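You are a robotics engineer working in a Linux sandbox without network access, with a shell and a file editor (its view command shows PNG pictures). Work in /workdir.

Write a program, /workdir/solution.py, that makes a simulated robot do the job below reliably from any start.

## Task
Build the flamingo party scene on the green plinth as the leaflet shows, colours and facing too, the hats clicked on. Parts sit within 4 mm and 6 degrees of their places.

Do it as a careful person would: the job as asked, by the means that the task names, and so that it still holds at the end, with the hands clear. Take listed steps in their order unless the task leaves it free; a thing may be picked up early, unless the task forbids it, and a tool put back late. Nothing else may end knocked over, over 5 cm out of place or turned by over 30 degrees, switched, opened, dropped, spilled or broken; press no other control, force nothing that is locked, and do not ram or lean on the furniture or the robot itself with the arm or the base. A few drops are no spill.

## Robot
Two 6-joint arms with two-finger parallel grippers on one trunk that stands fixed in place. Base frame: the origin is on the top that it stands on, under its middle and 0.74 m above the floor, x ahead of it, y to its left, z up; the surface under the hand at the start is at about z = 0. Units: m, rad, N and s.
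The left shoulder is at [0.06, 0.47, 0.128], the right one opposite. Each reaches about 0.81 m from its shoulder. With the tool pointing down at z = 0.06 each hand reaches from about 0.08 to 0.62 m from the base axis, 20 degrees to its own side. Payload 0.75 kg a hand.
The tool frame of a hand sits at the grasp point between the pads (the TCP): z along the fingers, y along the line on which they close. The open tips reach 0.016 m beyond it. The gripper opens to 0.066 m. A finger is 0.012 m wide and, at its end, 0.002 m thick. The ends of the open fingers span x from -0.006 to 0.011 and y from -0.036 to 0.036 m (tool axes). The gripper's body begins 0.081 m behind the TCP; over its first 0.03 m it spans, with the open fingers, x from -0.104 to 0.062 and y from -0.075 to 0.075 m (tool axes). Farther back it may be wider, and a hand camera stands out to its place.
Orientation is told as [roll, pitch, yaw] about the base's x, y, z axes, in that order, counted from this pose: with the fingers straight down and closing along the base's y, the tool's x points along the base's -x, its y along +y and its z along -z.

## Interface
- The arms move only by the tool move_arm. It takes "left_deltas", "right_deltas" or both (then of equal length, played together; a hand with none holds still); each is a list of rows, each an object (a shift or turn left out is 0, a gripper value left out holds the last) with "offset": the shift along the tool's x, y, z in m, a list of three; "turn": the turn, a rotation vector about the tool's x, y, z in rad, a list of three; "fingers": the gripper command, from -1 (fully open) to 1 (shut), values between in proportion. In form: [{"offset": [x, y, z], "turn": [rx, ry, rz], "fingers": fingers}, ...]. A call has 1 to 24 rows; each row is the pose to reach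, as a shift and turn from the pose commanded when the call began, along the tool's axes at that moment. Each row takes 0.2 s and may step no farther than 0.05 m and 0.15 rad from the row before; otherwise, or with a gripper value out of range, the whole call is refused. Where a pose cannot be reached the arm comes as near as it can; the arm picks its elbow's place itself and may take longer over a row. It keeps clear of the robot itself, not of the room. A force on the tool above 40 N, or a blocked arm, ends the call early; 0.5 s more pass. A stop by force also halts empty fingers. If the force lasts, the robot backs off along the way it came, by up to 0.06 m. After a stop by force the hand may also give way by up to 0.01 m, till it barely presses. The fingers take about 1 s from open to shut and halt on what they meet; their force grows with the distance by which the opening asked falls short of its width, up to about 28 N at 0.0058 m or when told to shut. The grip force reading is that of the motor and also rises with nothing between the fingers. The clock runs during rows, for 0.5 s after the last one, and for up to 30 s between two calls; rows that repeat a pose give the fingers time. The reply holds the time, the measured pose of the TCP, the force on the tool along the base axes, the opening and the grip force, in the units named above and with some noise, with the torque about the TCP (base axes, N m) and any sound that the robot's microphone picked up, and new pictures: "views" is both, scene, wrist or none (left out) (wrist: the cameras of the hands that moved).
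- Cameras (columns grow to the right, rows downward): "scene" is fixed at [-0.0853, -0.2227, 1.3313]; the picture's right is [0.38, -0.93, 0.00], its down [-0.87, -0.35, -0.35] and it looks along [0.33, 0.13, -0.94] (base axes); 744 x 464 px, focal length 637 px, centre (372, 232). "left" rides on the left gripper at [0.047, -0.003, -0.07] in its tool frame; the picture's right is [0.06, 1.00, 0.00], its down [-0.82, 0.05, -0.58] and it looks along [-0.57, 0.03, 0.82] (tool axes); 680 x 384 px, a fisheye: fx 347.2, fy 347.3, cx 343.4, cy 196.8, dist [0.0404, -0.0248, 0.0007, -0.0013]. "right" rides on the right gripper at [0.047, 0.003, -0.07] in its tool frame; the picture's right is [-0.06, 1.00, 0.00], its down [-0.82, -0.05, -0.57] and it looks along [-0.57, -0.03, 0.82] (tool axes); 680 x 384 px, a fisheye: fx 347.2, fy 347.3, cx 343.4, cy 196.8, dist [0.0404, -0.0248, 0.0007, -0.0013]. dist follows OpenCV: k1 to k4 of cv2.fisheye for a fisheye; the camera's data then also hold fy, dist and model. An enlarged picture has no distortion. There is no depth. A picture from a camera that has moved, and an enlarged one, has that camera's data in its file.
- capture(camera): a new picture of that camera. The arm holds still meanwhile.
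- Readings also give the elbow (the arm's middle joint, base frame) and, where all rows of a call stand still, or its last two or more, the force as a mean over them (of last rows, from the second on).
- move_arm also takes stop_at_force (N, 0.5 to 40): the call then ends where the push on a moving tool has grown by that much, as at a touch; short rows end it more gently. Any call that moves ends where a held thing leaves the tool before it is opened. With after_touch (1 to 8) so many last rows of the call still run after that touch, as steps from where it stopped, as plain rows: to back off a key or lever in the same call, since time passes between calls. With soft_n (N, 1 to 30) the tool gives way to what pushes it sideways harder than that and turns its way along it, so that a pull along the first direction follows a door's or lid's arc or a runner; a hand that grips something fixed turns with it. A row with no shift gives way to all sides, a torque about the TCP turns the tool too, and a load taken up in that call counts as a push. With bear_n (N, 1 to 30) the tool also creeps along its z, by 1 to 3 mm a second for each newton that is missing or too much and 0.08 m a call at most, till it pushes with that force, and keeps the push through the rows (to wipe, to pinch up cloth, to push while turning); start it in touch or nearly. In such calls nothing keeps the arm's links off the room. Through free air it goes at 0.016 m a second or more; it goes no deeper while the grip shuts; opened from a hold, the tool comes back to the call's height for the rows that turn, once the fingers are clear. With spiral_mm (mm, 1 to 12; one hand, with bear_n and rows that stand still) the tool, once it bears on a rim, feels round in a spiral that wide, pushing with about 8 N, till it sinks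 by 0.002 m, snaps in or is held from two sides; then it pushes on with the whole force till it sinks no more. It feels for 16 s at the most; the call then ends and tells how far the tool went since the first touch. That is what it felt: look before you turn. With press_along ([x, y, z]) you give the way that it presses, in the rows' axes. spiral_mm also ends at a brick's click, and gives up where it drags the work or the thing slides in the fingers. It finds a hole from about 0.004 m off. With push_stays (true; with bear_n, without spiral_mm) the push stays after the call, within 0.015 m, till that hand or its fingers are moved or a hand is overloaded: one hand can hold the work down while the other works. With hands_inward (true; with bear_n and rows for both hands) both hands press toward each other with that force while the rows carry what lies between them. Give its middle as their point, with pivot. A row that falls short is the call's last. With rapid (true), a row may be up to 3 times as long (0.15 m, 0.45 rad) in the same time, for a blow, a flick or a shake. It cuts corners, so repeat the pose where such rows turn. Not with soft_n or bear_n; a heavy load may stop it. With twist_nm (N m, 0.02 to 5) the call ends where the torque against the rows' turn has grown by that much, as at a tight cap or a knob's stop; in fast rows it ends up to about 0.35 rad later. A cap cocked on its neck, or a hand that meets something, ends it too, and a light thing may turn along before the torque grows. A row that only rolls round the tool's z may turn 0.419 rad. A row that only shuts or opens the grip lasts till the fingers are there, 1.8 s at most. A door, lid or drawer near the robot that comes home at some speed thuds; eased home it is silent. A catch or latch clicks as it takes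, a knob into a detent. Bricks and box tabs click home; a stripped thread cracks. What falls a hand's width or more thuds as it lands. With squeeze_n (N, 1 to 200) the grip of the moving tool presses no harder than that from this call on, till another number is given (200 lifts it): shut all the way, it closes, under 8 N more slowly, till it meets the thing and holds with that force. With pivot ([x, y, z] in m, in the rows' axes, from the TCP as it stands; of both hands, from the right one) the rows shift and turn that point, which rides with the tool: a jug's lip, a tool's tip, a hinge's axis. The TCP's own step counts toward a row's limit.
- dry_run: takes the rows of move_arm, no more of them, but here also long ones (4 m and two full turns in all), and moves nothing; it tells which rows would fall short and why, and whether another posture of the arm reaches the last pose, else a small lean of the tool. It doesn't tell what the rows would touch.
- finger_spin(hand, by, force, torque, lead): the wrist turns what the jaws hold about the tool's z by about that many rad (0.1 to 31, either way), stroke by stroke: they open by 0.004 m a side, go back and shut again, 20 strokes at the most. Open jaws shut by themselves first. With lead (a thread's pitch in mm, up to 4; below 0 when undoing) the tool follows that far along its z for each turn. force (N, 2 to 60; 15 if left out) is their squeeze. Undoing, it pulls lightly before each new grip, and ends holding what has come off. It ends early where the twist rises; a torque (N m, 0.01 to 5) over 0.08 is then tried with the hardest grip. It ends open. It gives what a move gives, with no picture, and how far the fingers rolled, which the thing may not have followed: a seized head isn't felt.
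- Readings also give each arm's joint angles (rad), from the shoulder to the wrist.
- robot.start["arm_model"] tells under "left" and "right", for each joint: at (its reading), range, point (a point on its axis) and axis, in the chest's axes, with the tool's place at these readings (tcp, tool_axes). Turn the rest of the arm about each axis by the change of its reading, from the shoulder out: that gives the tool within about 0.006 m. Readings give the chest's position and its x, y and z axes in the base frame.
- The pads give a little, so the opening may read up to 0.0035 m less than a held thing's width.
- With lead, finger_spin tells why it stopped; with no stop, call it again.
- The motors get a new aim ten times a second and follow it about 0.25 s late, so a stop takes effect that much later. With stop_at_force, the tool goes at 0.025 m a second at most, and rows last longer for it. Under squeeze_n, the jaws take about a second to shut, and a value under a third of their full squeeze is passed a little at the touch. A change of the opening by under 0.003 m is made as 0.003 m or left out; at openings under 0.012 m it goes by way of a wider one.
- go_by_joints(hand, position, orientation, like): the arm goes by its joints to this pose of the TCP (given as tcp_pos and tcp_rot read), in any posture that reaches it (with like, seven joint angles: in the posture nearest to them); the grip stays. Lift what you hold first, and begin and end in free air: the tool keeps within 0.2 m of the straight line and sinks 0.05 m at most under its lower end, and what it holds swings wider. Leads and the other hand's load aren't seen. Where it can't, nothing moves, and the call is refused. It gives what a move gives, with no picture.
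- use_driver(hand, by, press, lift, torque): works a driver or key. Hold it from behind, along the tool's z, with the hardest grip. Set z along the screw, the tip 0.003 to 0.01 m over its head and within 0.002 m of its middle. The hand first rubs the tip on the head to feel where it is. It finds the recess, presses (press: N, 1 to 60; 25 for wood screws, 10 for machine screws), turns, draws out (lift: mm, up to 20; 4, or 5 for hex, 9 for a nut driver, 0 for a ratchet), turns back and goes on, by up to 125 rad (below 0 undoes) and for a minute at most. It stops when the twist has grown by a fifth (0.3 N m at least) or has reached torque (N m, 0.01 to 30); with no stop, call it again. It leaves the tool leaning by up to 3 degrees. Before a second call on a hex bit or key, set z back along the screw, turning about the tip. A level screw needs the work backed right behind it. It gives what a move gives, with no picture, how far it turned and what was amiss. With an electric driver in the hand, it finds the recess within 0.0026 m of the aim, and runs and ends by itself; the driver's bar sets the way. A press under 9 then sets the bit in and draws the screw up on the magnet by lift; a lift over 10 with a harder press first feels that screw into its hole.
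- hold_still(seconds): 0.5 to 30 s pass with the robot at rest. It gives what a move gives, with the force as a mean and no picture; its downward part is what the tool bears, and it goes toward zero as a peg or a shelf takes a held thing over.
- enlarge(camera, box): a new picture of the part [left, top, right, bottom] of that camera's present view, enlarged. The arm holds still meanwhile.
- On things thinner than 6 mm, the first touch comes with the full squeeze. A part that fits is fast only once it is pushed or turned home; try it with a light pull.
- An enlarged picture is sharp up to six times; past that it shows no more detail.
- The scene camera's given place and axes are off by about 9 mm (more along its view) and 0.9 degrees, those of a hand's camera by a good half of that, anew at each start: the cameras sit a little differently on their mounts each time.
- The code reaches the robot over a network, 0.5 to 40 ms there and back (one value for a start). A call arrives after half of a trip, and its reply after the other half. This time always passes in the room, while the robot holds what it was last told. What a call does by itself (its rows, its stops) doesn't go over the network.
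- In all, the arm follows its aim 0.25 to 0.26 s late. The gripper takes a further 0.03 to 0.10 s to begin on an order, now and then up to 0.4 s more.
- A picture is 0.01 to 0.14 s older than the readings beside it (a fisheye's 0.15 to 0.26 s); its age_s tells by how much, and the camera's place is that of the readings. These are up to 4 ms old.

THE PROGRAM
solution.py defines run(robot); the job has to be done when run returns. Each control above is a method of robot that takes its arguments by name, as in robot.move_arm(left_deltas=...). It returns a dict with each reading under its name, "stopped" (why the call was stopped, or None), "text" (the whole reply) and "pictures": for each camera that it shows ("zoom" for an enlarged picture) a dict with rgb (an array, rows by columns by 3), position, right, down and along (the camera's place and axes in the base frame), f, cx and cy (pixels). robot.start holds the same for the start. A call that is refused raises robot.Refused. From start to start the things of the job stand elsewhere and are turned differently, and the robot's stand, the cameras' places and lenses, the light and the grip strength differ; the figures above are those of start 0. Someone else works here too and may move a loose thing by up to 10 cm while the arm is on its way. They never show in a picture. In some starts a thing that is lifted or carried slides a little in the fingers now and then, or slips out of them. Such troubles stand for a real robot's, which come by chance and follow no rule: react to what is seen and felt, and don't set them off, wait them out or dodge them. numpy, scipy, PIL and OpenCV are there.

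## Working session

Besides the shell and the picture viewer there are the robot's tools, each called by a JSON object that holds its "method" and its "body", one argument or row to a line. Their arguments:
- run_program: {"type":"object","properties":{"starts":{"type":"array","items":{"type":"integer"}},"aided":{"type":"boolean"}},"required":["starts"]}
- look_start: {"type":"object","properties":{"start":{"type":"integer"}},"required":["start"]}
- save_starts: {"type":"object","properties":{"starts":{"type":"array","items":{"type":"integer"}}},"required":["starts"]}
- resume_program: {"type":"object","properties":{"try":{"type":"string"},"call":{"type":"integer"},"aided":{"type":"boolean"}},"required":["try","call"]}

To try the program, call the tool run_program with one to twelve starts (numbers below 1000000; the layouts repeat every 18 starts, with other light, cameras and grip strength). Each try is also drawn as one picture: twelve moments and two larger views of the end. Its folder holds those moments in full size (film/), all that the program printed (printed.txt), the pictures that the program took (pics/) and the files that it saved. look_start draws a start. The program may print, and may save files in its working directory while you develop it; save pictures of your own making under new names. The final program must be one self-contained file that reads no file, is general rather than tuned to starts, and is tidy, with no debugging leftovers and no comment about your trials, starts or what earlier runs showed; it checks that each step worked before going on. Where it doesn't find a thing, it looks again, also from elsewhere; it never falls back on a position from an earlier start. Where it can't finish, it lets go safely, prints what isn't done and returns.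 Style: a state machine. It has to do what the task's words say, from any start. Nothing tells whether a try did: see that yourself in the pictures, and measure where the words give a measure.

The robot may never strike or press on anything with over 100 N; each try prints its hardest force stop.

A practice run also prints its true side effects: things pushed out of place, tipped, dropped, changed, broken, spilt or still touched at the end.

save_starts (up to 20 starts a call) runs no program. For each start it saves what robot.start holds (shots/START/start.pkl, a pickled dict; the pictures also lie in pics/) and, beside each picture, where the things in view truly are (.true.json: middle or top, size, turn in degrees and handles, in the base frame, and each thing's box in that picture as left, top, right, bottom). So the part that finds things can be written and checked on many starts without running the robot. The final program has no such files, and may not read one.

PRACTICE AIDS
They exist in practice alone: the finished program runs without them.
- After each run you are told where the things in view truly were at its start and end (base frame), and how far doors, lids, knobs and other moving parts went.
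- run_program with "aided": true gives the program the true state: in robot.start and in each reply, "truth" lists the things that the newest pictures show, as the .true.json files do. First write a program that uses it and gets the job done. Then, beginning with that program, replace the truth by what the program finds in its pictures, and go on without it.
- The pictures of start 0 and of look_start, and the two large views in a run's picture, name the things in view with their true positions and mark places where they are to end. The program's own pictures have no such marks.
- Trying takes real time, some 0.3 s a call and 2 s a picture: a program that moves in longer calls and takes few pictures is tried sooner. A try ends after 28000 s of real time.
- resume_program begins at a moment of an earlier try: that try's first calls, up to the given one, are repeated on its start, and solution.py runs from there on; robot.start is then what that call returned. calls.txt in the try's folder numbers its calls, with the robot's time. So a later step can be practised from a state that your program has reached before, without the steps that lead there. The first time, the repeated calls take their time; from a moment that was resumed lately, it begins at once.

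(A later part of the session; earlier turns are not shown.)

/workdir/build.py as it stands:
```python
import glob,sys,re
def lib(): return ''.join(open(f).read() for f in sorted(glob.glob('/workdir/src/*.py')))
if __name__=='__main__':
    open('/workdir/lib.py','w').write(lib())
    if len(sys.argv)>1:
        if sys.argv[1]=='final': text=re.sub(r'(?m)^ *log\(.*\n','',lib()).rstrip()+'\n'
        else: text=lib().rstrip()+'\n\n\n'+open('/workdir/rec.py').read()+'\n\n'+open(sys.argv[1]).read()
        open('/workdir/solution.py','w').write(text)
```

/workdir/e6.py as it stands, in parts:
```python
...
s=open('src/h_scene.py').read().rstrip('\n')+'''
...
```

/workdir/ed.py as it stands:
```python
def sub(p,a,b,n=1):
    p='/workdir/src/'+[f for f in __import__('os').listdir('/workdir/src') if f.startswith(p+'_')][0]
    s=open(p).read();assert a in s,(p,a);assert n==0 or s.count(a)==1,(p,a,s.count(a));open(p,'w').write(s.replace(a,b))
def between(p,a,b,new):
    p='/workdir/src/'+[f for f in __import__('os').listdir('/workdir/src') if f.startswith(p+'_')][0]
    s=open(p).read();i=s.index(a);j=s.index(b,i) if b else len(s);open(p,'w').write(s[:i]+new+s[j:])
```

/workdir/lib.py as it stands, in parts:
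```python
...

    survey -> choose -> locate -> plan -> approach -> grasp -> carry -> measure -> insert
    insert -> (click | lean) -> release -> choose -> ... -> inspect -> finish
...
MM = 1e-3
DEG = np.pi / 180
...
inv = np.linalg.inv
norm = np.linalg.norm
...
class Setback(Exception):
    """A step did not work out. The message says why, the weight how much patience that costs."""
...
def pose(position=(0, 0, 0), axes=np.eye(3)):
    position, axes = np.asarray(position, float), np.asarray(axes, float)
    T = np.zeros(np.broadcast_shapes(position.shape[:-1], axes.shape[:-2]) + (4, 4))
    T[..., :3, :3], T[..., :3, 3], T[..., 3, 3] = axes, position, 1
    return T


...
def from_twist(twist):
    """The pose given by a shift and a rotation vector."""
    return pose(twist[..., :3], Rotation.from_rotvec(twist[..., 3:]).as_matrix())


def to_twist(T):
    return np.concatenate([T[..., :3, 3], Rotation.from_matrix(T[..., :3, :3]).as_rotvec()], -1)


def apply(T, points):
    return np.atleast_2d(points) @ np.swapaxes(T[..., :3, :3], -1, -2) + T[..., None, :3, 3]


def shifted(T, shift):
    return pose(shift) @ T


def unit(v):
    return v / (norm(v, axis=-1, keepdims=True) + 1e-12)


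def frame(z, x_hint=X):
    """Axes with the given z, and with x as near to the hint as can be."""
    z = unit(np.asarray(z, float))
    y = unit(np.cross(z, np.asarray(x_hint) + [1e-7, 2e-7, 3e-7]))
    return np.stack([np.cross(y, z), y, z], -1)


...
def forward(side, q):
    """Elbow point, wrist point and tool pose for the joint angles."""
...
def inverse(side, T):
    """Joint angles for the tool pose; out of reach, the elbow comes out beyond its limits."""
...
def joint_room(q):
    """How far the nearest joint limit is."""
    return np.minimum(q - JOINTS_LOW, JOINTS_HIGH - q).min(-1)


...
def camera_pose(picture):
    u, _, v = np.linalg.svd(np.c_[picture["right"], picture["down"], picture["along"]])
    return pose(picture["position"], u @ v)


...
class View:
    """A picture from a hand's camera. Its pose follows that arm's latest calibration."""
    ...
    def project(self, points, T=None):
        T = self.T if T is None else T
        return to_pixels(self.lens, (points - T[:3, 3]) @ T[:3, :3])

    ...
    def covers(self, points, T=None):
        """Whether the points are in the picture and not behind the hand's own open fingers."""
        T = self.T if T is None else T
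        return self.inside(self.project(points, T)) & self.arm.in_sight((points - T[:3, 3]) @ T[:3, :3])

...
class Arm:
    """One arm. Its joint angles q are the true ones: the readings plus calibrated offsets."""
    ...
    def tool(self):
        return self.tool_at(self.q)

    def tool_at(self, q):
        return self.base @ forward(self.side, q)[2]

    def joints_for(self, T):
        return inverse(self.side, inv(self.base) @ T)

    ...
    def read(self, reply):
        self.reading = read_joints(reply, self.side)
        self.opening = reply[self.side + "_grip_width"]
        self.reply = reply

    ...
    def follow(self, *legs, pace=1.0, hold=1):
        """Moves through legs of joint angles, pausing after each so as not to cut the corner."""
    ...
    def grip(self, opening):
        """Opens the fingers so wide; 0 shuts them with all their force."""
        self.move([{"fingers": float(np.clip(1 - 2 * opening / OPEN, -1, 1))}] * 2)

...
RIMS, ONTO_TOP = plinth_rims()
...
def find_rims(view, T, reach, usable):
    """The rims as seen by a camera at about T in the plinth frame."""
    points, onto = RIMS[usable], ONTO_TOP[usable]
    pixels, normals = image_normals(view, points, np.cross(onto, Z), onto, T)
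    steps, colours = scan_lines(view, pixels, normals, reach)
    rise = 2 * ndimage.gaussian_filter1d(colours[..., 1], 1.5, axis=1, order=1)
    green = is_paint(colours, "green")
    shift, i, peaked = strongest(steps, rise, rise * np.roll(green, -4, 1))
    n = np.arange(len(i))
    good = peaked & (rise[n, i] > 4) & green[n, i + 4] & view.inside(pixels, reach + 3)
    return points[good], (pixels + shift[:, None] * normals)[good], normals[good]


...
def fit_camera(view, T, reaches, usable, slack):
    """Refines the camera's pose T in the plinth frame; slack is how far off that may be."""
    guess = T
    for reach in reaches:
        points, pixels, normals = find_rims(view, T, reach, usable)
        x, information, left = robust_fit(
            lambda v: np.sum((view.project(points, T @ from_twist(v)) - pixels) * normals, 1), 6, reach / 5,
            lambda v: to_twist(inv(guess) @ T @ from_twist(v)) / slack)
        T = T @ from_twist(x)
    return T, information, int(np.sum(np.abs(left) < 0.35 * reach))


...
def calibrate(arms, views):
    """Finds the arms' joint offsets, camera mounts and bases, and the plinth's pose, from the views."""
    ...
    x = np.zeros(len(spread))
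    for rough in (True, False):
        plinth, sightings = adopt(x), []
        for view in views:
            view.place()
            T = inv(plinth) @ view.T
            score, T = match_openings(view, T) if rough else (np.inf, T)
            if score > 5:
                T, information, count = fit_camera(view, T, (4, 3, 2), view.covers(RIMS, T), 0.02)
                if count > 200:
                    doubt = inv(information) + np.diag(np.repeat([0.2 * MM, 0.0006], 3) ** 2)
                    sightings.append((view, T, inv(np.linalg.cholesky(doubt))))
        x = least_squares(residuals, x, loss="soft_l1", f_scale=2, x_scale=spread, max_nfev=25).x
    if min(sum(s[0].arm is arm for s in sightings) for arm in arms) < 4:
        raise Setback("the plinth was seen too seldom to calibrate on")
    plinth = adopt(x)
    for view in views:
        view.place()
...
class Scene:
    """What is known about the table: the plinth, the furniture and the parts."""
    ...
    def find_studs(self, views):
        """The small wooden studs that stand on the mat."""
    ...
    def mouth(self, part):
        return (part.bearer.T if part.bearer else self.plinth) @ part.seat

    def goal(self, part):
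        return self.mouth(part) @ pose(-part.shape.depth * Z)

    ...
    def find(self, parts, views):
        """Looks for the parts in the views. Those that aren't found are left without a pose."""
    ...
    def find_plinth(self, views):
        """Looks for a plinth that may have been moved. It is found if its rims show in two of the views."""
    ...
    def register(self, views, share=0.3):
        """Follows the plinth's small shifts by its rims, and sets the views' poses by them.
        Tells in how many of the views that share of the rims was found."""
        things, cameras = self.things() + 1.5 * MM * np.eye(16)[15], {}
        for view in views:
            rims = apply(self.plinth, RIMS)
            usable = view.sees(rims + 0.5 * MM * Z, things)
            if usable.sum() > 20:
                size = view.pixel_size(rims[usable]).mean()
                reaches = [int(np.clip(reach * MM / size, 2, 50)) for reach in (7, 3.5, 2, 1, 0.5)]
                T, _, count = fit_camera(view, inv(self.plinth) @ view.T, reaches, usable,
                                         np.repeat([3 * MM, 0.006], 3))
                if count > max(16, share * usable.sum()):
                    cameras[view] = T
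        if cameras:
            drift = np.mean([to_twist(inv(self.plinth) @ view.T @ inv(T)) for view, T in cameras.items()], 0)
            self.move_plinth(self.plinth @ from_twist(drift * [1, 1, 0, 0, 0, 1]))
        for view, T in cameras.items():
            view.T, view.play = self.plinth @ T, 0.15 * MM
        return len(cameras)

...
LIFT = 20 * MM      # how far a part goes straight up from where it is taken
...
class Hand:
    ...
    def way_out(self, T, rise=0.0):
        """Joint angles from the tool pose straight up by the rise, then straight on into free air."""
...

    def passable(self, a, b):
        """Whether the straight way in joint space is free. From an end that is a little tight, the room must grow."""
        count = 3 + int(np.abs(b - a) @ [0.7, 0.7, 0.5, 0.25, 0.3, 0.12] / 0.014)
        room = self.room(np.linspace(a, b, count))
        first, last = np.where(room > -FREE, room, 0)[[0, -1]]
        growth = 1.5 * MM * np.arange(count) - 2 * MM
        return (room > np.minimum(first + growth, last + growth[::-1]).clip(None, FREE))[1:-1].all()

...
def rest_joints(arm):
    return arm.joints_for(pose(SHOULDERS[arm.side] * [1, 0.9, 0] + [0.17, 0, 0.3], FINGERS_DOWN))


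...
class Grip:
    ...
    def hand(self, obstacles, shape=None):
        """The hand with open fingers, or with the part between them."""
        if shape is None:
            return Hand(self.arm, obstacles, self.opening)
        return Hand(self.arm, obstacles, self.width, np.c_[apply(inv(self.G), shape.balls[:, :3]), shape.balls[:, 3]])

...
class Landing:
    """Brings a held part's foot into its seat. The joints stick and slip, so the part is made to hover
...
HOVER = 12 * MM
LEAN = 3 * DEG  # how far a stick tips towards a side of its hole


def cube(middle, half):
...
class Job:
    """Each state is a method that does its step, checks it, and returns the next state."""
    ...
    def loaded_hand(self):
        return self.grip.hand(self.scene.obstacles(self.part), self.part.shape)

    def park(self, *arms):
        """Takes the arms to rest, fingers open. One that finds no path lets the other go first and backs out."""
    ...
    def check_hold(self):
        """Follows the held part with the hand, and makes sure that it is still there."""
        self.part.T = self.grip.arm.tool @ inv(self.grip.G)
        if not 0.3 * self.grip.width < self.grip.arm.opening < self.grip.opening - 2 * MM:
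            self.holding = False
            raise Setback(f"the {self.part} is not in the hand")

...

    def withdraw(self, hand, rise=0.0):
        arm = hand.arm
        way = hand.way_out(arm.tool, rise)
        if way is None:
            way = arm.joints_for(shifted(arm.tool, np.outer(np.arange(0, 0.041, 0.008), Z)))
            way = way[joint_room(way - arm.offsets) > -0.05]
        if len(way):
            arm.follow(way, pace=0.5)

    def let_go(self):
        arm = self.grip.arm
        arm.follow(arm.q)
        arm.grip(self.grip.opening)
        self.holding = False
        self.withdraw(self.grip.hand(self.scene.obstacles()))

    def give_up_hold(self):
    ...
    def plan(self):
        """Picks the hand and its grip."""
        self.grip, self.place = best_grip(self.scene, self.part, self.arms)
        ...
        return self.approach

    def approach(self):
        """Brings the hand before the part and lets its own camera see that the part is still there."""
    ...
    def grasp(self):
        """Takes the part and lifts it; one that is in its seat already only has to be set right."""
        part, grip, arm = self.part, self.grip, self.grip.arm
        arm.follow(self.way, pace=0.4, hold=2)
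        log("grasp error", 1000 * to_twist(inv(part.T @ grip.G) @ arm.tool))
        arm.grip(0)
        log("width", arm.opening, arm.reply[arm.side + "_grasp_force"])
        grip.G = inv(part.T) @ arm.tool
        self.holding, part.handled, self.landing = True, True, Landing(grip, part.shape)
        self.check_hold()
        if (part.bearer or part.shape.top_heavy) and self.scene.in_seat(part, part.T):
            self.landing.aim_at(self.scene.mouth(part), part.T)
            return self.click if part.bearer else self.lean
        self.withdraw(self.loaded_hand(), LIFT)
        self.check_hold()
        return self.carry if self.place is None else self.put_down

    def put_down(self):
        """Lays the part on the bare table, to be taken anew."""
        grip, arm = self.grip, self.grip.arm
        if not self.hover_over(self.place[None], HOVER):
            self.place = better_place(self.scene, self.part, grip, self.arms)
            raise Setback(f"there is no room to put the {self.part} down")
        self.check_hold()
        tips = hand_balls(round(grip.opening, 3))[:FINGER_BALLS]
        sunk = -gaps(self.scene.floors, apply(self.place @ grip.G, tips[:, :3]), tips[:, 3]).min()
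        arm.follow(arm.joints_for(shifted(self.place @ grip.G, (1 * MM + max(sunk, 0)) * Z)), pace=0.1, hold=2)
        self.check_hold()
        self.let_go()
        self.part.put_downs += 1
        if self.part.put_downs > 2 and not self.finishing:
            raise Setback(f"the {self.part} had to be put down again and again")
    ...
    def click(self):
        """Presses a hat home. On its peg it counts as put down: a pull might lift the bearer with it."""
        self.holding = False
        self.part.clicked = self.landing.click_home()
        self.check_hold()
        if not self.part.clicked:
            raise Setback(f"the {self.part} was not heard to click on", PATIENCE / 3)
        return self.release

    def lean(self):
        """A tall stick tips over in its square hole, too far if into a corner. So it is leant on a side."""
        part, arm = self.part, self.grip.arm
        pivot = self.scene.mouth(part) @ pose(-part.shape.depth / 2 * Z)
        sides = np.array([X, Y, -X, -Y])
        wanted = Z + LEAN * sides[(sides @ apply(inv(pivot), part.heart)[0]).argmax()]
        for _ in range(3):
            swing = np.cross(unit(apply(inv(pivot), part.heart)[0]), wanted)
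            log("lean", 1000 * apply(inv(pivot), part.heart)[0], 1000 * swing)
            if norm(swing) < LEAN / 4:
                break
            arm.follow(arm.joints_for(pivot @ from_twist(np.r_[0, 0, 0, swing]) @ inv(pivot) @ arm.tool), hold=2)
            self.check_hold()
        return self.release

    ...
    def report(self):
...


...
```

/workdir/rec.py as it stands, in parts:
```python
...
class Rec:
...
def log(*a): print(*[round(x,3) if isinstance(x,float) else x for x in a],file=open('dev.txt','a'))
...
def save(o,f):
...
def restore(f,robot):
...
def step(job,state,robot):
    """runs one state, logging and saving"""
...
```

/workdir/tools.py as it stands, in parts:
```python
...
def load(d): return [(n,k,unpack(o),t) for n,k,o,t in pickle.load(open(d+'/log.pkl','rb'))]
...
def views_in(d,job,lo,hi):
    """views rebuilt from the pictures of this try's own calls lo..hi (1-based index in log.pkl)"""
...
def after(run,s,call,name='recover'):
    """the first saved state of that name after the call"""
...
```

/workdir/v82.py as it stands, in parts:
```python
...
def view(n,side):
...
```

```bash
cd /workdir && export OMP_NUM_THREADS=1 OPENBLAS_NUM_THREADS=1; python3 - <<'EOF'
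from ed import *
sub('e','''    """The rims as seen by a camera at about T in the plinth frame."""''','''    """Which of the rims a camera at about T in the plinth frame sees, at what pixels, and their normals there."""''')
sub('e','''    return points[good], (pixels + shift[:, None] * normals)[good], normals[good]''','''    return np.flatnonzero(usable)[good], (pixels + shift[:, None] * normals)[good], normals[good]''')
sub('e','''    """Refines the camera's pose T in the plinth frame; slack is how far off that may be."""''','''    """Refines the camera's pose T in the plinth frame; slack is how far off that may be.
    Also gives the fit's information, and which rims agree with it."""''')
sub('e','''        points, pixels, normals = find_rims(view, T, reach, usable)''','''        seen, pixels, normals = find_rims(view, T, reach, usable)''')
sub('e','''view.project(points, T @ from_twist(v)) - pixels) * normals, 1), 6, reach / 5,''','''view.project(RIMS[seen], T @ from_twist(v)) - pixels) * normals, 1), 6, reach / 5,''')
sub('e','''    return T, information, int(np.sum(np.abs(left) < 0.35 * reach))''','''    return T, information, seen[np.abs(left) < 0.35 * reach]''')
sub('e','''                T, information, count = fit_camera(view, T, (4, 3, 2), view.covers(RIMS, T), 0.02)
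                if count > 200:''','''                T, information, found = fit_camera(view, T, (4, 3, 2), view.covers(RIMS, T), 0.02)
                if len(found) > 200:''')
sub('h','''        Tells in how many of the views that share of the rims was found."""''','''        Tells in how many of the views that share of the rims was found, with some that run either way:
        the long ones alone would also fit a plinth that has slid along them."""''')
sub('h','''                T, _, count = fit_camera(''','''                T, _, found = fit_camera(''')
sub('h','''                if count > max(16, share * usable.sum()):''','''                either_way = np.sum(ONTO_TOP[found, :2] ** 2, 0) > 0.28 * np.sum(ONTO_TOP[usable, :2] ** 2, 0)
                if len(found) > max(16, share * usable.sum()) and either_way.all():''')
sub('k','''LEAN = 3 * DEG  # how far a stick tips towards a side of its hole
''','''LEAN = 3 * DEG  # how far a stick tips towards a side of its hole
DRAG = 13       # N; a rising hand reads less than that from its joints' friction alone
''')
between('k','    def withdraw(self, hand, rise=0.0):','    def let_go(self):','''    def withdraw(self, hand, rise=0.0):
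        if len(way := hand.retreat(rise)):
            hand.arm.follow(way, pace=0.5)

    def tilt(self, pivot, wanted):
        """Tips a held stick about the pivot till it points the wanted way in the pivot's frame."""
        arm = self.grip.arm
        for _ in range(3):
            swing = np.cross(unit(apply(inv(pivot), self.part.heart)[0]), wanted)
            log("tilt", 1000 * apply(inv(pivot), self.part.heart)[0], 1000 * swing)
            if norm(swing) < LEAN / 4:
                break
            arm.follow(arm.joints_for(pivot @ from_twist(np.r_[0, 0, 0, swing]) @ inv(pivot) @ arm.tool), hold=2)
            self.check_hold()

''')
sub('i','''    def passable(self, a, b):''','''    def retreat(self, rise):
        """The way out from where the hand is; failing that, a short one straight up."""
        way = self.way_out(self.arm.tool, rise)
        if way is None:
            way = self.arm.joints_for(shifted(self.arm.tool, np.outer(np.arange(0, 0.041, 0.008), Z)))
            way = way[joint_room(way - self.arm.offsets) > -0.05]
        return way

    def passable(self, a, b):''')
sub('k','''        """Takes the part and lifts it; one that is in its seat already only has to be set right."""''','''        """Takes the part; one that is in its seat already only has to be set right."""''')
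sub('k','''            return self.click if part.bearer else self.lean
        self.withdraw(self.loaded_hand(), LIFT)
        self.check_hold()
        return self.carry''','''            return self.click if part.bearer else self.lean
        return self.lift

    def lift(self):
        """Draws the part up. A stick that leans may bind in its hole and take the rack along, so it is
        set upright first. A part that feels heavy all the same is let down and taken anew."""
        part, arm = self.part, self.grip.arm
        if part.shape.top_heavy and part.T[2, 2] > np.cos(3 * LEAN):
            self.tilt(pose(apply(part.T, part.shape.depth / 2 * Z)[0]), Z)
        start = arm.q
        for stretch in filter(len, np.split(self.loaded_hand().retreat(LIFT), [3])):
            arm.follow(stretch, pace=0.5)
            log("lift", 1000 * (arm.tool - arm.tool_at(start))[:3, 3], arm.reply[arm.side + "_ft_force"])
            if arm.reply[arm.side + "_ft_force"][2] < -DRAG:
                self.holding = False
                arm.follow(start, pace=0.1, hold=2)
                raise Setback(f"the {part} did not come free")
        self.check_hold()
        return self.carry''')
between('k','''        part, arm = self.part, self.grip.arm
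        pivot = self.scene.mouth(part)''','''        return self.release

    def release(self):''','''        pivot = self.scene.mouth(self.part) @ pose(-self.part.shape.depth / 2 * Z)
        sides = np.array([X, Y, -X, -Y])
        self.tilt(pivot, Z + LEAN * sides[(sides @ apply(inv(pivot), self.part.heart)[0]).argmax()])
''')
sub('a','''    survey -> choose -> locate -> plan -> approach -> grasp -> carry -> measure -> insert''','''    survey -> choose -> locate -> plan -> approach -> grasp -> lift -> carry -> measure -> insert''')
EOF
python3 build.py; python3 lint.py; diff -r bak/032 src; cat ed.py
```

```text
unused globals ['run']
unused attrs []
unknown attrs ['Refused', 'cache', 'capture', 'enlarge', 'start', 'x']
long lines []
diff -r bak/032/a_geometry.py src/a_geometry.py
7c7
<     survey -> choose -> locate -> plan -> approach -> grasp -> carry -> measure -> insert
---
>     survey -> choose -> locate -> plan -> approach -> grasp -> lift -> carry -> measure -> insert
diff -r bak/032/e_plinth.py src/e_plinth.py
57c57
<     """The rims as seen by a camera at about T in the plinth frame."""
---
>     """Which of the rims a camera at about T in the plinth frame sees, at what pixels, and their normals there."""
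66c66
<     return points[good], (pixels + shift[:, None] * normals)[good], normals[good]
---
>     return np.flatnonzero(usable)[good], (pixels + shift[:, None] * normals)[good], normals[good]
84c84,85
<     """Refines the camera's pose T in the plinth frame; slack is how far off that may be."""
---
>     """Refines the camera's pose T in the plinth frame; slack is how far off that may be.
>     Also gives the fit's information, and which rims agree with it."""
87c88
<         points, pixels, normals = find_rims(view, T, reach, usable)
---
>         seen, pixels, normals = find_rims(view, T, reach, usable)
89c90
<             lambda v: np.sum((view.project(points, T @ from_twist(v)) - pixels) * normals, 1), 6, reach / 5,
---
>             lambda v: np.sum((view.project(RIMS[seen], T @ from_twist(v)) - pixels) * normals, 1), 6, reach / 5,
92c93
<     return T, information, int(np.sum(np.abs(left) < 0.35 * reach))
---
>     return T, information, seen[np.abs(left) < 0.35 * reach]
205,206c206,207
<                 T, information, count = fit_camera(view, T, (4, 3, 2), view.covers(RIMS, T), 0.02)
<                 if count > 200:
---
>                 T, information, found = fit_camera(view, T, (4, 3, 2), view.covers(RIMS, T), 0.02)
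>                 if len(found) > 200:
diff -r bak/032/h_scene.py src/h_scene.py
284c284,285
<         Tells in how many of the views that share of the rims was found."""
---
>         Tells in how many of the views that share of the rims was found, with some that run either way:
>         the long ones alone would also fit a plinth that has slid along them."""
292c293
<                 T, _, count = fit_camera(view, inv(self.plinth) @ view.T, reaches, usable,
---
>                 T, _, found = fit_camera(view, inv(self.plinth) @ view.T, reaches, usable,
294c295,296
<                 if count > max(16, share * usable.sum()):
---
>                 either_way = np.sum(ONTO_TOP[found, :2] ** 2, 0) > 0.28 * np.sum(ONTO_TOP[usable, :2] ** 2, 0)
>                 if len(found) > max(16, share * usable.sum()) and either_way.all():
diff -r bak/032/i_planning.py src/i_planning.py
63a64,71
>     def retreat(self, rise):
>         """The way out from where the hand is; failing that, a short one straight up."""
>         way = self.way_out(self.arm.tool, rise)
>         if way is None:
>             way = self.arm.joints_for(shifted(self.arm.tool, np.outer(np.arange(0, 0.041, 0.008), Z)))
>             way = way[joint_room(way - self.arm.offsets) > -0.05]
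>         return way
> 
diff -r bak/032/k_job.py src/k_job.py
15a16
> DRAG = 13       # N; a rising hand reads less than that from its joints' friction alone
91,97c92,104
<         arm = hand.arm
<         way = hand.way_out(arm.tool, rise)
<         if way is None:
<             way = arm.joints_for(shifted(arm.tool, np.outer(np.arange(0, 0.041, 0.008), Z)))
<             way = way[joint_room(way - arm.offsets) > -0.05]
<         if len(way):
<             arm.follow(way, pace=0.5)
---
>         if len(way := hand.retreat(rise)):
>             hand.arm.follow(way, pace=0.5)
> 
>     def tilt(self, pivot, wanted):
>         """Tips a held stick about the pivot till it points the wanted way in the pivot's frame."""
>         arm = self.grip.arm
>         for _ in range(3):
>             swing = np.cross(unit(apply(inv(pivot), self.part.heart)[0]), wanted)
>             log("tilt", 1000 * apply(inv(pivot), self.part.heart)[0], 1000 * swing)
>             if norm(swing) < LEAN / 4:
>                 break
>             arm.follow(arm.joints_for(pivot @ from_twist(np.r_[0, 0, 0, swing]) @ inv(pivot) @ arm.tool), hold=2)
>             self.check_hold()
264c271
<         """Takes the part and lifts it; one that is in its seat already only has to be set right."""
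---
>         """Takes the part; one that is in its seat already only has to be set right."""
276c283,298
<         self.withdraw(self.loaded_hand(), LIFT)
---
>         return self.lift
> 
>     def lift(self):
>         """Draws the part up. A stick that leans may bind in its hole and take the rack along, so it is
>         set upright first. A part that feels heavy all the same is let down and taken anew."""
>         part, arm = self.part, self.grip.arm
>         if part.shape.top_heavy and part.T[2, 2] > np.cos(3 * LEAN):
>             self.tilt(pose(apply(part.T, part.shape.depth / 2 * Z)[0]), Z)
>         start = arm.q
>         for stretch in filter(len, np.split(self.loaded_hand().retreat(LIFT), [3])):
>             arm.follow(stretch, pace=0.5)
>             log("lift", 1000 * (arm.tool - arm.tool_at(start))[:3, 3], arm.reply[arm.side + "_ft_force"])
>             if arm.reply[arm.side + "_ft_force"][2] < -DRAG:
>                 self.holding = False
>                 arm.follow(start, pace=0.1, hold=2)
>                 raise Setback(f"the {part} did not come free")
356,357c378
<         part, arm = self.part, self.grip.arm
<         pivot = self.scene.mouth(part) @ pose(-part.shape.depth / 2 * Z)
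---
>         pivot = self.scene.mouth(self.part) @ pose(-self.part.shape.depth / 2 * Z)
359,366c380
<         wanted = Z + LEAN * sides[(sides @ apply(inv(pivot), part.heart)[0]).argmax()]
<         for _ in range(3):
<             swing = np.cross(unit(apply(inv(pivot), part.heart)[0]), wanted)
<             log("lean", 1000 * apply(inv(pivot), part.heart)[0], 1000 * swing)
<             if norm(swing) < LEAN / 4:
<                 break
<             arm.follow(arm.joints_for(pivot @ from_twist(np.r_[0, 0, 0, swing]) @ inv(pivot) @ arm.tool), hold=2)
<             self.check_hold()
---
>         self.tilt(pivot, Z + LEAN * sides[(sides @ apply(inv(pivot), self.part.heart)[0]).argmax()])
def sub(p,a,b,n=1):
    p='/workdir/src/'+[f for f in __import__('os').listdir('/workdir/src') if f.startswith(p+'_')][0]
    s=open(p).read();assert a in s,(p,a);assert n==0 or s.count(a)==1,(p,a,s.count(a));open(p,'w').write(s.replace(a,b))
def between(p,a,b,new):
    p='/workdir/src/'+[f for f in __import__('os').listdir('/workdir/src') if f.startswith(p+'_')][0]
    s=open(p).read();i=s.index(a);j=s.index(b,i) if b else len(s);open(p,'w').write(s[:i]+new+s[j:])
```

```bash
cd /workdir && export OMP_NUM_THREADS=1 OPENBLAS_NUM_THREADS=1; cp -r src bak/033; cat > reg2.py <<'EOF'
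from tools import *
import collections
res=collections.defaultdict(list)
for run in map(int,sys.argv[1:]):
  for d in sorted(glob.glob('/workdir/runs/%03d_start*'%run)):
    if not os.path.exists(d+'/log.pkl'): continue
    fs=sorted(glob.glob(d+'/s*.pkl'),key=os.path.getmtime)
    for f,g in zip(fs,fs[1:]):
        name=os.path.basename(f)[6:-4];lo,hi=int(os.path.basename(f)[1:5]),int(os.path.basename(g)[1:5])
        if name in('inspect','review'):
            job=restore(f,None)[0];V=views_in(d,job,lo+1,hi);S=job.scene
            if name=='inspect': res[name].append((S.register(V),len(V)))
            else: res[name].append((S.find_plinth(V),len(V)))
        if name=='insert' and lo%2:
            job=restore(f,None)[0]
            if not job.part.bearer: res[name].append(job.scene.register(job.views))
for k,v in res.items(): print(k,collections.Counter(v))
EOF
(python3 reg2.py 27 28 & python3 reg2.py 36 26 29; wait)
cat > exp/jam.py <<'EOF'
RESUME='/workdir/runs/036_start85/s0603_grasp.pkl'
PUSH={'purple':2,'yellow':1,'orange':3,'pink':0}
def main(robot):
    job,name=restore(RESUME,robot);state=getattr(job,name);[a.read(robot.start) for a in job.arms]
    tilt=Job.tilt
    def staged(self,pivot,wanted):
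        p=self.part
        if robot.tag=='lift' and p.colour in PUSH:
            a=self.grip.arm;k=PUSH.pop(p.colour);log('STAGED push',k,p.T[:3,2])
            if k: a.follow(a.joints_for(shifted(a.tool,k*MM*unit(p.T[:3,2]*[1,1,0]))),hold=2)
        else: tilt(self,pivot,wanted)
    Job.tilt=staged
    while state:
        try: state=step(job,state,robot)
        except Setback as s:
            log('!! SETBACK',s);state=job.after(s)
    job.report()
EOF
python3 build.py exp/jam.py
```

```text
insert Counter({2: 183})
inspect Counter({(4, 4): 22})
insert Counter({2: 264, 1: 1})
review Counter({(True, 6): 8})
inspect Counter({(4, 4): 39, (0, 4): 1})
```

{"method": "resume_program", "body": {
  "try": "036_start85",
  "call": 603,
  "aided": true
}}

```text
start 85: the program ran to its end; ended at 1451 s after 172 calls; force stops 0; side effects: none; picture: runs/041_start85/film.png
truly, at the start (base frame, m): flamingo figure middle [0.377, 0.23, 0.067], turned -90.0 degrees; flamingo figure middle [0.377, 0.15, 0.061], turned -90.0 degrees; balloon bunch middle [0.327, 0.23, 0.03], turned -90.0 degrees; balloon bunch middle [0.327, 0.15, 0.03], turned -90.0 degrees; balloon bunch middle [0.277, 0.19, 0.03], turned -90.0 degrees; backdrop middle [0.427, 0.19, 0.091], turned -90.0 degrees; tall balloon middle [0.377, -0.346, 0.065], turned -90.0 degrees; tall balloon middle [0.418, -0.224, 0.065], turned -90.0 degrees; short balloon middle [0.332, -0.305, 0.045], turned -90.0 degrees; short balloon middle [0.313, -0.289, 0.029], turned -162.0 degrees; tall balloon middle [0.416, -0.304, 0.065], turned -90.0 degrees; tall balloon middle [0.378, -0.264, 0.065], turned -90.0 degrees; short balloon middle [0.45, -0.174, 0.011], turned -111.0 degrees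; short balloon middle [0.428, -0.121, 0.013], turned 28.0 degrees; toy present middle [0.243, -0.452, 0.014], turned 163.0 degrees; toy present middle [0.176, -0.073, 0.02], turned 19.0 degrees
truly, at the end (base frame, m): flamingo figure middle [0.273, -0.008, 0.071], turned -90.0 degrees; flamingo figure middle [0.273, -0.078, 0.065], turned 90.0 degrees; balloon bunch middle [0.215, 0.018, 0.034], turned -90.0 degrees; balloon bunch middle [0.243, -0.044, 0.034], turned -90.0 degrees; balloon bunch middle [0.214, -0.106, 0.034], turned -90.0 degrees; backdrop middle [0.307, -0.044, 0.095], turned -90.0 degrees; tall balloon middle [0.308, 0.041, 0.069], turned -75.0 degrees; tall balloon middle [0.286, 0.069, 0.069], turned -11.0 degrees; short balloon middle [0.259, 0.036, 0.049], turned -46.0 degrees; short balloon middle [0.234, 0.064, 0.049], turned -136.0 degrees; tall balloon middle [0.304, -0.127, 0.069], turned -60.0 degrees; tall balloon middle [0.282, -0.16, 0.069], turned -75.0 degrees; short balloon middle [0.258, -0.127, 0.049], turned 87.0 degrees; short balloon middle [0.235, -0.156, 0.049], turned 85.0 degrees; toy present middle [0.215, -0.027, 0.026], turned -92.0 degrees; toy present middle [0.215, -0.062, 0.026], turned -1.0 degrees
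The scene is built.
```

```bash
cd /workdir; grep -E "STAGED|^lift|^tilt|SETBACK|== [0-9]+ (grasp|lift|carry)|^inspect .*tall" runs/041_start85/dev.txt
```

```text
== 603 grasp purple tall balloon t=0 cpu=1
== 605 lift purple tall balloon t=1142 cpu=1
STAGED push 2 [-0.05 -0.05  1.  ]
lift [ 0.6   0.36 16.5 ] [3.3, 0.5, -3.9]
lift [ 0.16  0.49 30.6 ] [1.4, 0.0, -7.4]
== 608 carry purple tall balloon t=1146 cpu=1
tilt [ 0.27  0.09 95.4 ] [ 0.99 49.49 -0.05]
tilt [ 4.17  0.02 95.87] [ 0.18  8.82 -0.01]
== 636 grasp yellow tall balloon t=1199 cpu=4
== 638 lift yellow tall balloon t=1202 cpu=4
STAGED push 1 [0.05 0.05 1.  ]
lift [ 1.43  1.06 16.01] [0.1, 0.7, -6.8]
lift [ 0.58 -0.02 32.31] [-0.1, -0.3, -6.8]
== 641 carry yellow tall balloon t=1206 cpu=4
tilt [ 0.86 -0.75 95.08] [-7.88 43.31  0.41]
tilt [ 4.91  1.37 95.08] [14.36  0.72 -0.75]
tilt [ 5.25  1.59 95.18] [16.65 -2.83 -0.87]
== 669 grasp orange tall balloon t=1260 cpu=7
== 671 lift orange tall balloon t=1264 cpu=7
STAGED push 3 [-0.05  0.05  1.  ]
lift [ 0.28  0.53 15.2 ] [1.7, 0.3, -6.0]
lift [ 0.55  0.59 31.31] [0.5, 0.1, -6.6]
== 674 carry orange tall balloon t=1268 cpu=7
tilt [ 0.07  0.17 95.13] [-50.57  -0.78   0.04]
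tilt [-0.3   4.27 95.13] [-7.43  3.16 -0.17]
== 699 grasp pink tall balloon t=1313 cpu=10
== 701 lift pink tall balloon t=1316 cpu=10
STAGED push 0 [0.05 0.05 1.  ]
lift [ 1.54  0.76 15.03] [0.7, -0.2, -6.9]
lift [ 0.77  1.51 30.92] [0.5, -0.2, -6.5]
== 703 carry pink tall balloon t=1319 cpu=10
tilt [-0.59 -1.76 95.18] [33.9   6.15  0.32]
tilt [ 1.13 -3.42 95.36] [ 16.45 -11.82  -0.62]
tilt [ 0.59 -3.82 95.36] [12.28 -6.17 -0.32]
== 732 grasp pale backdrop t=1370 cpu=11
== 734 lift pale backdrop t=1374 cpu=11
lift [-0.12  0.85 14.73] [-0.4, 0.3, -6.9]
lift [-0.54  0.65 30.92] [-0.4, -0.5, -7.7]
== 736 carry pale backdrop t=1376 cpu=11
inspect purple tall balloon 0.829 [ -0.22  -0.13   0.75 -13.73  64.75 275.57]
inspect yellow tall balloon 0.906 [  -0.45    0.14    0.75   16.99   62.4  1325.82]
inspect orange tall balloon 0.906 [  0.44  -0.47   0.91 -49.9    5.08 527.45]
inspect pink tall balloon 0.893 [  0.52   0.19   0.83  57.93  -9.13 271.77]
```

{"method": "save_starts", "body": {
  "starts": [103]
}}

```text
shots/103: start.pkl, pics/000_scene.true.json, pics/000_right.true.json, pics/000_left.true.json
```

```bash
cd /workdir; ls runs/039_start103/pics/*.png | sed 's/.*\///' | head -44 | tr '\n' ' '; cat runs/039_start103/pics/$(ls runs/039_start103/pics | grep "_right.json" | sed -n 2p); echo; grep -n "^class View" -A28 src/c_camera.py; grep -n "def camera_pose" -A4 src/*.py; for n in 591 593 596; do cat runs/039_start103/pics/${n}_zoom.json; echo; done
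```

```text
000_left.png 000_right.png 000_scene.png 007_right.png 010_right.png 012_right.png 015_right.png 017_right.png 020_right.png 022_right.png 024_right.png 027_right.png 029_right.png 031_right.png 034_right.png 036_right.png 038_right.png 041_right.png 043_right.png 047_left.png 049_left.png 052_left.png 054_left.png 057_left.png 059_left.png 061_left.png 064_left.png 066_left.png 068_left.png 071_left.png 073_left.png 075_left.png 078_left.png 080_left.png 082_left.png 087_right.png 089_right.png 094_zoom.png 097_zoom.png 102_zoom.png 110_zoom.png 113_zoom.png 126_zoom.png 134_zoom.png {"position": [0.2574, -0.2267, 0.2473], "right": [-0.9672, 0.2541, 0.0063], "down": [0.1532, 0.5625, 0.8125], "along": [0.2029, 0.7868, -0.5829], "f": 347.2, "cx": 343.4, "cy": 196.8, "fy": 347.3, "dist": [0.0404, -0.0248, 0.0007, -0.0013], "model": "fisheye", "age_s": 0.223}
78:class View:
79-    """A picture from a hand's camera. Its pose follows that arm's latest calibration."""
80-
81-    def __init__(self, arm, picture):
82-        self.arm, self.lens = arm, picture
83-        self.size = np.array(np.shape(picture["rgb"])[1::-1])
84-        self.reading = inverse(arm.side, camera_pose(picture) @ inv(arm.given_mount))
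85-        self.robot_boxes, self.other_tool = arm.other.boxes(), arm.other.tool
86-        if arm.opening < OPEN - 3 * MM:
87-            self.robot_boxes = np.r_[self.robot_boxes, moved(arm.tool, finger_boxes(arm.opening))]
88-        self.play = 1 * MM      # how far things may lie from where this view shows them
89-        self.place()
90-        self.develop()
91-
92-    def place(self):
93-        self.T = self.arm.tool_at(self.reading + self.arm.offsets) @ self.arm.mount
94-
95-    def develop(self):
96-        self.rgb = np.clip(self.lens["rgb"] * self.arm.gains.astype("f4"), 0, 255).astype("u1")
97-        self.paints = paints_of(cv2.blur(self.rgb, (3, 3)) if self.lens["f"] > 600 else self.rgb)
98-
99-    def carried(self, tool):
100-        """This view, moved along with the other hand to that tool pose."""
101-        view = copy.copy(self)
102-        view.T = tool @ inv(self.other_tool) @ self.T
103-        return view
104-
105-    @property
106-    def eye(self):
src/c_camera.py:3:def camera_pose(picture):
src/c_camera.py-4-    u, _, v = np.linalg.svd(np.c_[picture["right"], picture["down"], picture["along"]])
src/c_camera.py-5-    return pose(picture["position"], u @ v)
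src/c_camera.py-6-
src/c_camera.py-7-
{"position": [0.215, -0.3412, 0.278], "right": [0.0867, 0.9947, 0.0558], "down": [0.6131, -0.0975, 0.784], "along": [0.7852, -0.0338, -0.6183], "f": 580.1, "cx": 343.3, "cy": 406.7, "age_s": 0.216}
{"position": [0.3865, -0.1882, 0.2787], "right": [0.9967, -0.0802, -0.0142], "down": [-0.0376, -0.6074, 0.7935], "along": [-0.0722, -0.7904, -0.6084], "f": 590.2, "cx": 344.5, "cy": 413.2, "age_s": 0.21}
{"position": [0.297, -0.3898, 0.1984], "right": [-0.3613, 0.9253, 0.1158], "down": [0.5273, 0.1003, 0.8438], "along": [0.7691, 0.3659, -0.5241], "f": 1215.7, "cx": 306.4, "cy": 763.5, "age_s": 0.22}
```

```bash
cd /workdir && export OMP_NUM_THREADS=1 OPENBLAS_NUM_THREADS=1; cat > mk103.py <<'EOF'
from tools import *
d='/workdir/runs/039_start103/pics/'
start=pickle.load(open('shots/103/start.pkl','rb'))
class F:
    start=start;Refused=KeyError
job=Job(Rec(F()));A={a.side:a for a in job.arms}
def view(name,side):
    p=json.load(open(d+name+'.json'));p['rgb']=cv2.imread(d+name+'.png')[:,:,::-1];a=A[side]
    a.reading=inverse(side,camera_pose(p)@inv(a.given_mount));a.other.reading=rest_joints(a.other)-a.other.offsets
    return View(a,p)
names=[os.path.basename(f)[:-4] for f in sorted(glob.glob(d+'0*t.png'))][2:34]
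V=[view(n,n.split('_')[1]) for n in names]
S=job.scene=Scene(calibrate(job.arms,V),V);S.find(S.parts[13:],V);S.find_studs(V)
for p in S.parts[:13]: p.T=S.goal(p);p.seated=p.clicked=p.handled=True
p=job.part=S.parts[13];job.views=[view('591_zoom','right'),view('593_zoom','right')];S.find([p],job.views)
job.plan();a=job.grip.arm
a.aim=a.reading.copy()
send,grip,zoom=Arm.send,Arm.grip,Arm.zoom
def fsend(s,aims): s.aim=aims[-1]
Arm.send=fsend;Arm.grip=lambda s,o:setattr(s,'opening',o)
def fzoom(s,pts):
    print('planned pre-grasp',1000*s.tool_at(s.aim+s.offsets)[:3,3]);v=view('596_zoom','right');print('true',1000*s.tool[:3,3]);return v
Arm.zoom=fzoom
job.approach();a.follow(job.way,pace=.4,hold=2)
print('grasp pose',1000*a.tool_at(job.way[-1])[:3,3],'reading frame',1000*forward('right',job.way[-1]-a.offsets)[2][:3,3],'part',1000*p.T[:3,3],p.T[:3,2],1000*p.heart)
for b in job.arms: b.robot=job.arms[0].robot
save((job,'lift',545),'/workdir/job103.pkl')
EOF
python3 mk103.py; cat > exp/jam2.py <<'EOF'
TILT=False
def main(robot):
    job,name=restore('/workdir/job103.pkl',robot);[a.read(robot.start) for a in job.arms]
    part,grip=job.part,job.grip;arm=grip.arm
    log('start',robot.start['right_tcp_pos'],robot.start['right_ft_force'],robot.start['right_grip_width'],'grasp error',1000*to_twist(inv(part.T@grip.G)@arm.tool))
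    grip.G=inv(part.T)@arm.tool;job.holding,part.handled,job.landing=True,True,Landing(grip,part.shape)
    tilt=Job.tilt;skip=[not TILT]
    def staged(self,pivot,wanted):
        if skip[0]: skip[0]=False
        else: tilt(self,pivot,wanted)
    Job.tilt=staged
    state=job.lift
    while state and not part.seated:
        try: state=step(job,state,robot)
        except Setback as s:
            log('!! SETBACK',s);state=job.after(s)
    job.park(*job.arms)
EOF
python3 build.py exp/jam2.py
```

```text
found yellow tall balloon 0.828 [ 421.19 -221.27  109.87] [0.01 0.03 1.  ]
found purple tall balloon 0.74 [ 379.53 -346.31  109.59] [-0.01 -0.02  1.  ]
found pink tall balloon 0.699 [ 380.89 -261.56  109.81] [0.   0.03 1.  ]
found orange tall balloon 0.759 [ 418.08 -302.9   109.77] [-0.03  0.01  1.  ]
found pale backdrop 0.744 [429.25 191.73  98.16] [0. 0. 1.]
found purple tall balloon 0.718 [ 375.96 -348.53  110.92] [-0.05 -0.05  1.  ]
grip right [ 3.85  2.22 89.28] [ 0.3   0.17 -0.94] 27.5 1.434 False
planned pre-grasp [ 363.24 -357.    159.34]
true [ 363.25 -356.32  152.18]
approach 0.644 0.761 [-0.72  0.36  0.13]
grasp pose [ 376.21 -347.68  114.81] reading frame [ 374.44 -350.22  115.01] part [ 380.14 -343.42    9.79] [-0.05 -0.05  1.  ] [ 375.24 -348.17  111.06]
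```

{"method": "resume_program", "body": {
  "try": "039_start103",
  "call": 545,
  "aided": true
}}

```text
start 103: the program ran to its end; ended at 1100 s after 50 calls; force stops 0; side effects: none; picture: runs/043_start103/film.png
truly, at the start (base frame, m): flamingo figure middle [0.377, 0.23, 0.067], turned -90.0 degrees; flamingo figure middle [0.377, 0.15, 0.061], turned -90.0 degrees; balloon bunch middle [0.327, 0.23, 0.03], turned -90.0 degrees; balloon bunch middle [0.327, 0.15, 0.03], turned -90.0 degrees; balloon bunch middle [0.277, 0.19, 0.03], turned -90.0 degrees; backdrop middle [0.427, 0.19, 0.091], turned -90.0 degrees; tall balloon middle [0.377, -0.346, 0.065], turned -90.0 degrees; tall balloon middle [0.418, -0.224, 0.065], turned -90.0 degrees; short balloon middle [0.332, -0.305, 0.045], turned -90.0 degrees; short balloon middle [0.313, -0.289, 0.029], turned -162.0 degrees; tall balloon middle [0.416, -0.304, 0.065], turned -90.0 degrees; tall balloon middle [0.378, -0.264, 0.065], turned -90.0 degrees; short balloon middle [0.45, -0.174, 0.011], turned -111.0 degrees; short balloon middle [0.428, -0.121, 0.013], turned 28.0 degrees; toy present middle [0.243, -0.452, 0.014], turned 163.0 degrees; toy present middle [0.176, -0.073, 0.02], turned 19.0 degrees
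truly, at the end (base frame, m): flamingo figure middle [0.269, -0.009, 0.071], turned -90.0 degrees; flamingo figure middle [0.274, -0.079, 0.065], turned 90.0 degrees; balloon bunch middle [0.214, 0.017, 0.034], turned -91.0 degrees; balloon bunch middle [0.242, -0.045, 0.034], turned -90.0 degrees; balloon bunch middle [0.213, -0.107, 0.034], turned -90.0 degrees; backdrop middle [0.426, 0.188, 0.091], turned -90.0 degrees; tall balloon middle [0.301, 0.037, 0.068], turned 162.0 degrees; tall balloon middle [0.416, -0.224, 0.064], turned -90.0 degrees; short balloon middle [0.258, 0.036, 0.049], turned -46.0 degrees; short balloon middle [0.235, 0.065, 0.049], turned -58.0 degrees; tall balloon middle [0.411, -0.304, 0.064], turned -90.0 degrees; tall balloon middle [0.376, -0.264, 0.064], turned -90.0 degrees; short balloon middle [0.259, -0.127, 0.049], turned 75.0 degrees; short balloon middle [0.233, -0.155, 0.049], turned 85.0 degrees; toy present middle [0.213, -0.029, 0.026], turned -91.0 degrees; toy present middle [0.213, -0.063, 0.026], turned -1.0 degrees
```

```bash
cd /workdir && cat $(ls -d runs/*_start103 | tail -1)/dev.txt
```

```text
start [0.3741, -0.3504, 0.1159] [-1.0, -1.2, 4.7] 0.019 grasp error [-0.   -0.01 -0.97 -0.16  2.28 -1.98]
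== 545 lift purple tall balloon t=0 cpu=1
lift [-3.28 -0.65  5.35] [2.8, 1.3, -20.4]
!! SETBACK the purple tall balloon did not come free
== 547 recover purple tall balloon t=1014 cpu=1
== 550 choose purple tall balloon t=1018 cpu=1
== 550 locate purple tall balloon t=1018 cpu=1
!! SETBACK the purple tall balloon is not where it was
== 558 recover purple tall balloon t=1033 cpu=2
== 558 choose purple tall balloon t=1033 cpu=2
== 558 search purple tall balloon t=1033 cpu=2
found purple tall balloon 0.809 [ 309.88 -407.22   10.63] [-0.77 -0.61 -0.2 ]
== 562 choose purple tall balloon t=1039 cpu=2
== 562 locate purple tall balloon t=1039 cpu=2
found purple tall balloon 0.807 [ 310.45 -407.75   11.  ] [-0.77 -0.62 -0.18]
== 568 plan purple tall balloon t=1051 cpu=3
grip right [  5.91   0.   100.46] [ 0.98  0.   -0.17] 27.5 4.682 False
== 568 approach purple tall balloon t=1051 cpu=3
approach 0.905 0.918 [-0.75 -0.17 -0.52]
== 571 grasp purple tall balloon t=1055 cpu=3
grasp error [ 0.05  0.6  -0.34  1.43  4.21 -5.44]
width 0.019 32.7
== 573 lift purple tall balloon t=1058 cpu=3
lift [ 0.17 -0.54 15.43] [1.2, -0.1, -10.1]
lift [-1.41 -1.08 32.85] [1.7, 0.8, -9.4]
== 575 carry purple tall balloon t=1060 cpu=3
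== 577 measure purple tall balloon t=1071 cpu=4
in hand [ -2.21  -1.75   0.24 -14.49   6.03   0.  ] 0.952 0 plinth [262.92 -44.7 ] -4.411
== 582 insert purple tall balloon t=1078 cpu=4
   hover [-0.39 -0.15 -0.   -4.5   5.42  3.04] 4.319 0.942
  touch [-0.39 -0.15  3.04] [-0.68  0.58 -3.69] [-3.7, -2.5, 2.6]
  push 9.1 0.0 [ -0.63   0.33 -10.75  -2.15   3.57   3.26] [2.0, 2.3, 3.8] []
  push 14.0 1 [ -0.6   -0.24 -13.07  -6.03  -4.73  -3.58] [4.1, 3.0, 6.4] []
== 586 lean purple tall balloon t=1083 cpu=4
tilt [ 0.5  -1.02 95.43] [41.67 -5.27 -0.28]
tilt [-0.61 -5.58 95.18] [-6.28  6.35  0.33]
== 587 release purple tall balloon t=1084 cpu=4
sits purple tall balloon 0.885 [ -1.89   1.35   0.68 -13.08  49.71  -0.25]
```

```bash
cd /workdir && export OMP_NUM_THREADS=1 OPENBLAS_NUM_THREADS=1; python3 - <<'EOF'
import pickle,re
for n,k,o,t in pickle.load(open('runs/043_start103/log.pkl','rb'))[:6]:
    r=next(iter(k.values()))
    print(n,t,len(r),o['t'],o['right_tcp_pos'],o['right_tcp_rot'],o['right_ft_force'],o['right_moment'],o['right_grip_width'],re.findall('heard.*',o['text']))
EOF
sed -i 's/^TILT=False/TILT=True/' exp/jam2.py; python3 build.py exp/jam2.py
```

```text
move_arm lift 4 1011.5 [0.3706, -0.3507, 0.1213] [0.096, -0.365, 0.391] [2.8, 1.3, -20.4] [0.13, -0.26, -0.08] 0.0189 []
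move_arm lift 8 1013.6 [0.3796, -0.348, 0.1295] [0.098, -0.45, 0.384] [6.0, 2.5, 18.8] [-0.09, 0.21, 0.09] 0.0189 []
move_arm recover 2 1014.6 [0.3796, -0.348, 0.1295] [0.099, -0.45, 0.384] [0.4, 0.4, 1.4] [-0.08, 0.11, 0.07] 0.0189 []
move_arm recover 2 1016.2 [0.3796, -0.348, 0.1296] [0.099, -0.45, 0.384] [1.1, 0.5, -0.9] [-0.02, -0.14, -0.02] 0.0279 []
move_arm recover 6 1017.9 [0.3794, -0.3478, 0.1609] [0.103, -0.447, 0.387] [0.6, 1.2, -7.3] [0.14, -0.28, -0.02] 0.0279 []
move_arm locate 7 1019.9 [0.2257, -0.4214, 0.301] [0.037, 0.024, -0.079] [2.0, 0.9, -5.8] [0.14, -0.24, 0.02] 0.0279 []
```

{"method": "resume_program", "body": {
  "try": "039_start103",
  "call": 545,
  "aided": true
}}

```text
start 103: the program ran to its end; ended at 1053 s after 25 calls; force stops 0; side effects: none; picture: runs/044_start103/film.png
truly, at the start (base frame, m): flamingo figure middle [0.377, 0.23, 0.067], turned -90.0 degrees; flamingo figure middle [0.377, 0.15, 0.061], turned -90.0 degrees; balloon bunch middle [0.327, 0.23, 0.03], turned -90.0 degrees; balloon bunch middle [0.327, 0.15, 0.03], turned -90.0 degrees; balloon bunch middle [0.277, 0.19, 0.03], turned -90.0 degrees; backdrop middle [0.427, 0.19, 0.091], turned -90.0 degrees; tall balloon middle [0.377, -0.346, 0.065], turned -90.0 degrees; tall balloon middle [0.418, -0.224, 0.065], turned -90.0 degrees; short balloon middle [0.332, -0.305, 0.045], turned -90.0 degrees; short balloon middle [0.313, -0.289, 0.029], turned -162.0 degrees; tall balloon middle [0.416, -0.304, 0.065], turned -90.0 degrees; tall balloon middle [0.378, -0.264, 0.065], turned -90.0 degrees; short balloon middle [0.45, -0.174, 0.011], turned -111.0 degrees; short balloon middle [0.428, -0.121, 0.013], turned 28.0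 degrees; toy present middle [0.243, -0.452, 0.014], turned 163.0 degrees; toy present middle [0.176, -0.073, 0.02], turned 19.0 degrees
truly, at the end (base frame, m): flamingo figure middle [0.271, -0.008, 0.071], turned -90.0 degrees; flamingo figure middle [0.276, -0.078, 0.065], turned 90.0 degrees; balloon bunch middle [0.216, 0.018, 0.034], turned -90.0 degrees; balloon bunch middle [0.244, -0.044, 0.034], turned -90.0 degrees; balloon bunch middle [0.216, -0.106, 0.034], turned -90.0 degrees; backdrop middle [0.427, 0.19, 0.091], turned -90.0 degrees; tall balloon middle [0.309, 0.04, 0.069], turned -80.0 degrees; tall balloon middle [0.419, -0.222, 0.064], turned -89.0 degrees; short balloon middle [0.26, 0.037, 0.049], turned -45.0 degrees; short balloon middle [0.236, 0.066, 0.049], turned -58.0 degrees; tall balloon middle [0.415, -0.302, 0.064], turned -90.0 degrees; tall balloon middle [0.379, -0.262, 0.064], turned -89.0 degrees; short balloon middle [0.262, -0.127, 0.049], turned 76.0 degrees; short balloon middle [0.236, -0.155, 0.049], turned 85.0 degrees; toy present middle [0.216, -0.028, 0.026], turned -91.0 degrees; toy present middle [0.216, -0.062, 0.026], turned -1.0 degrees
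```

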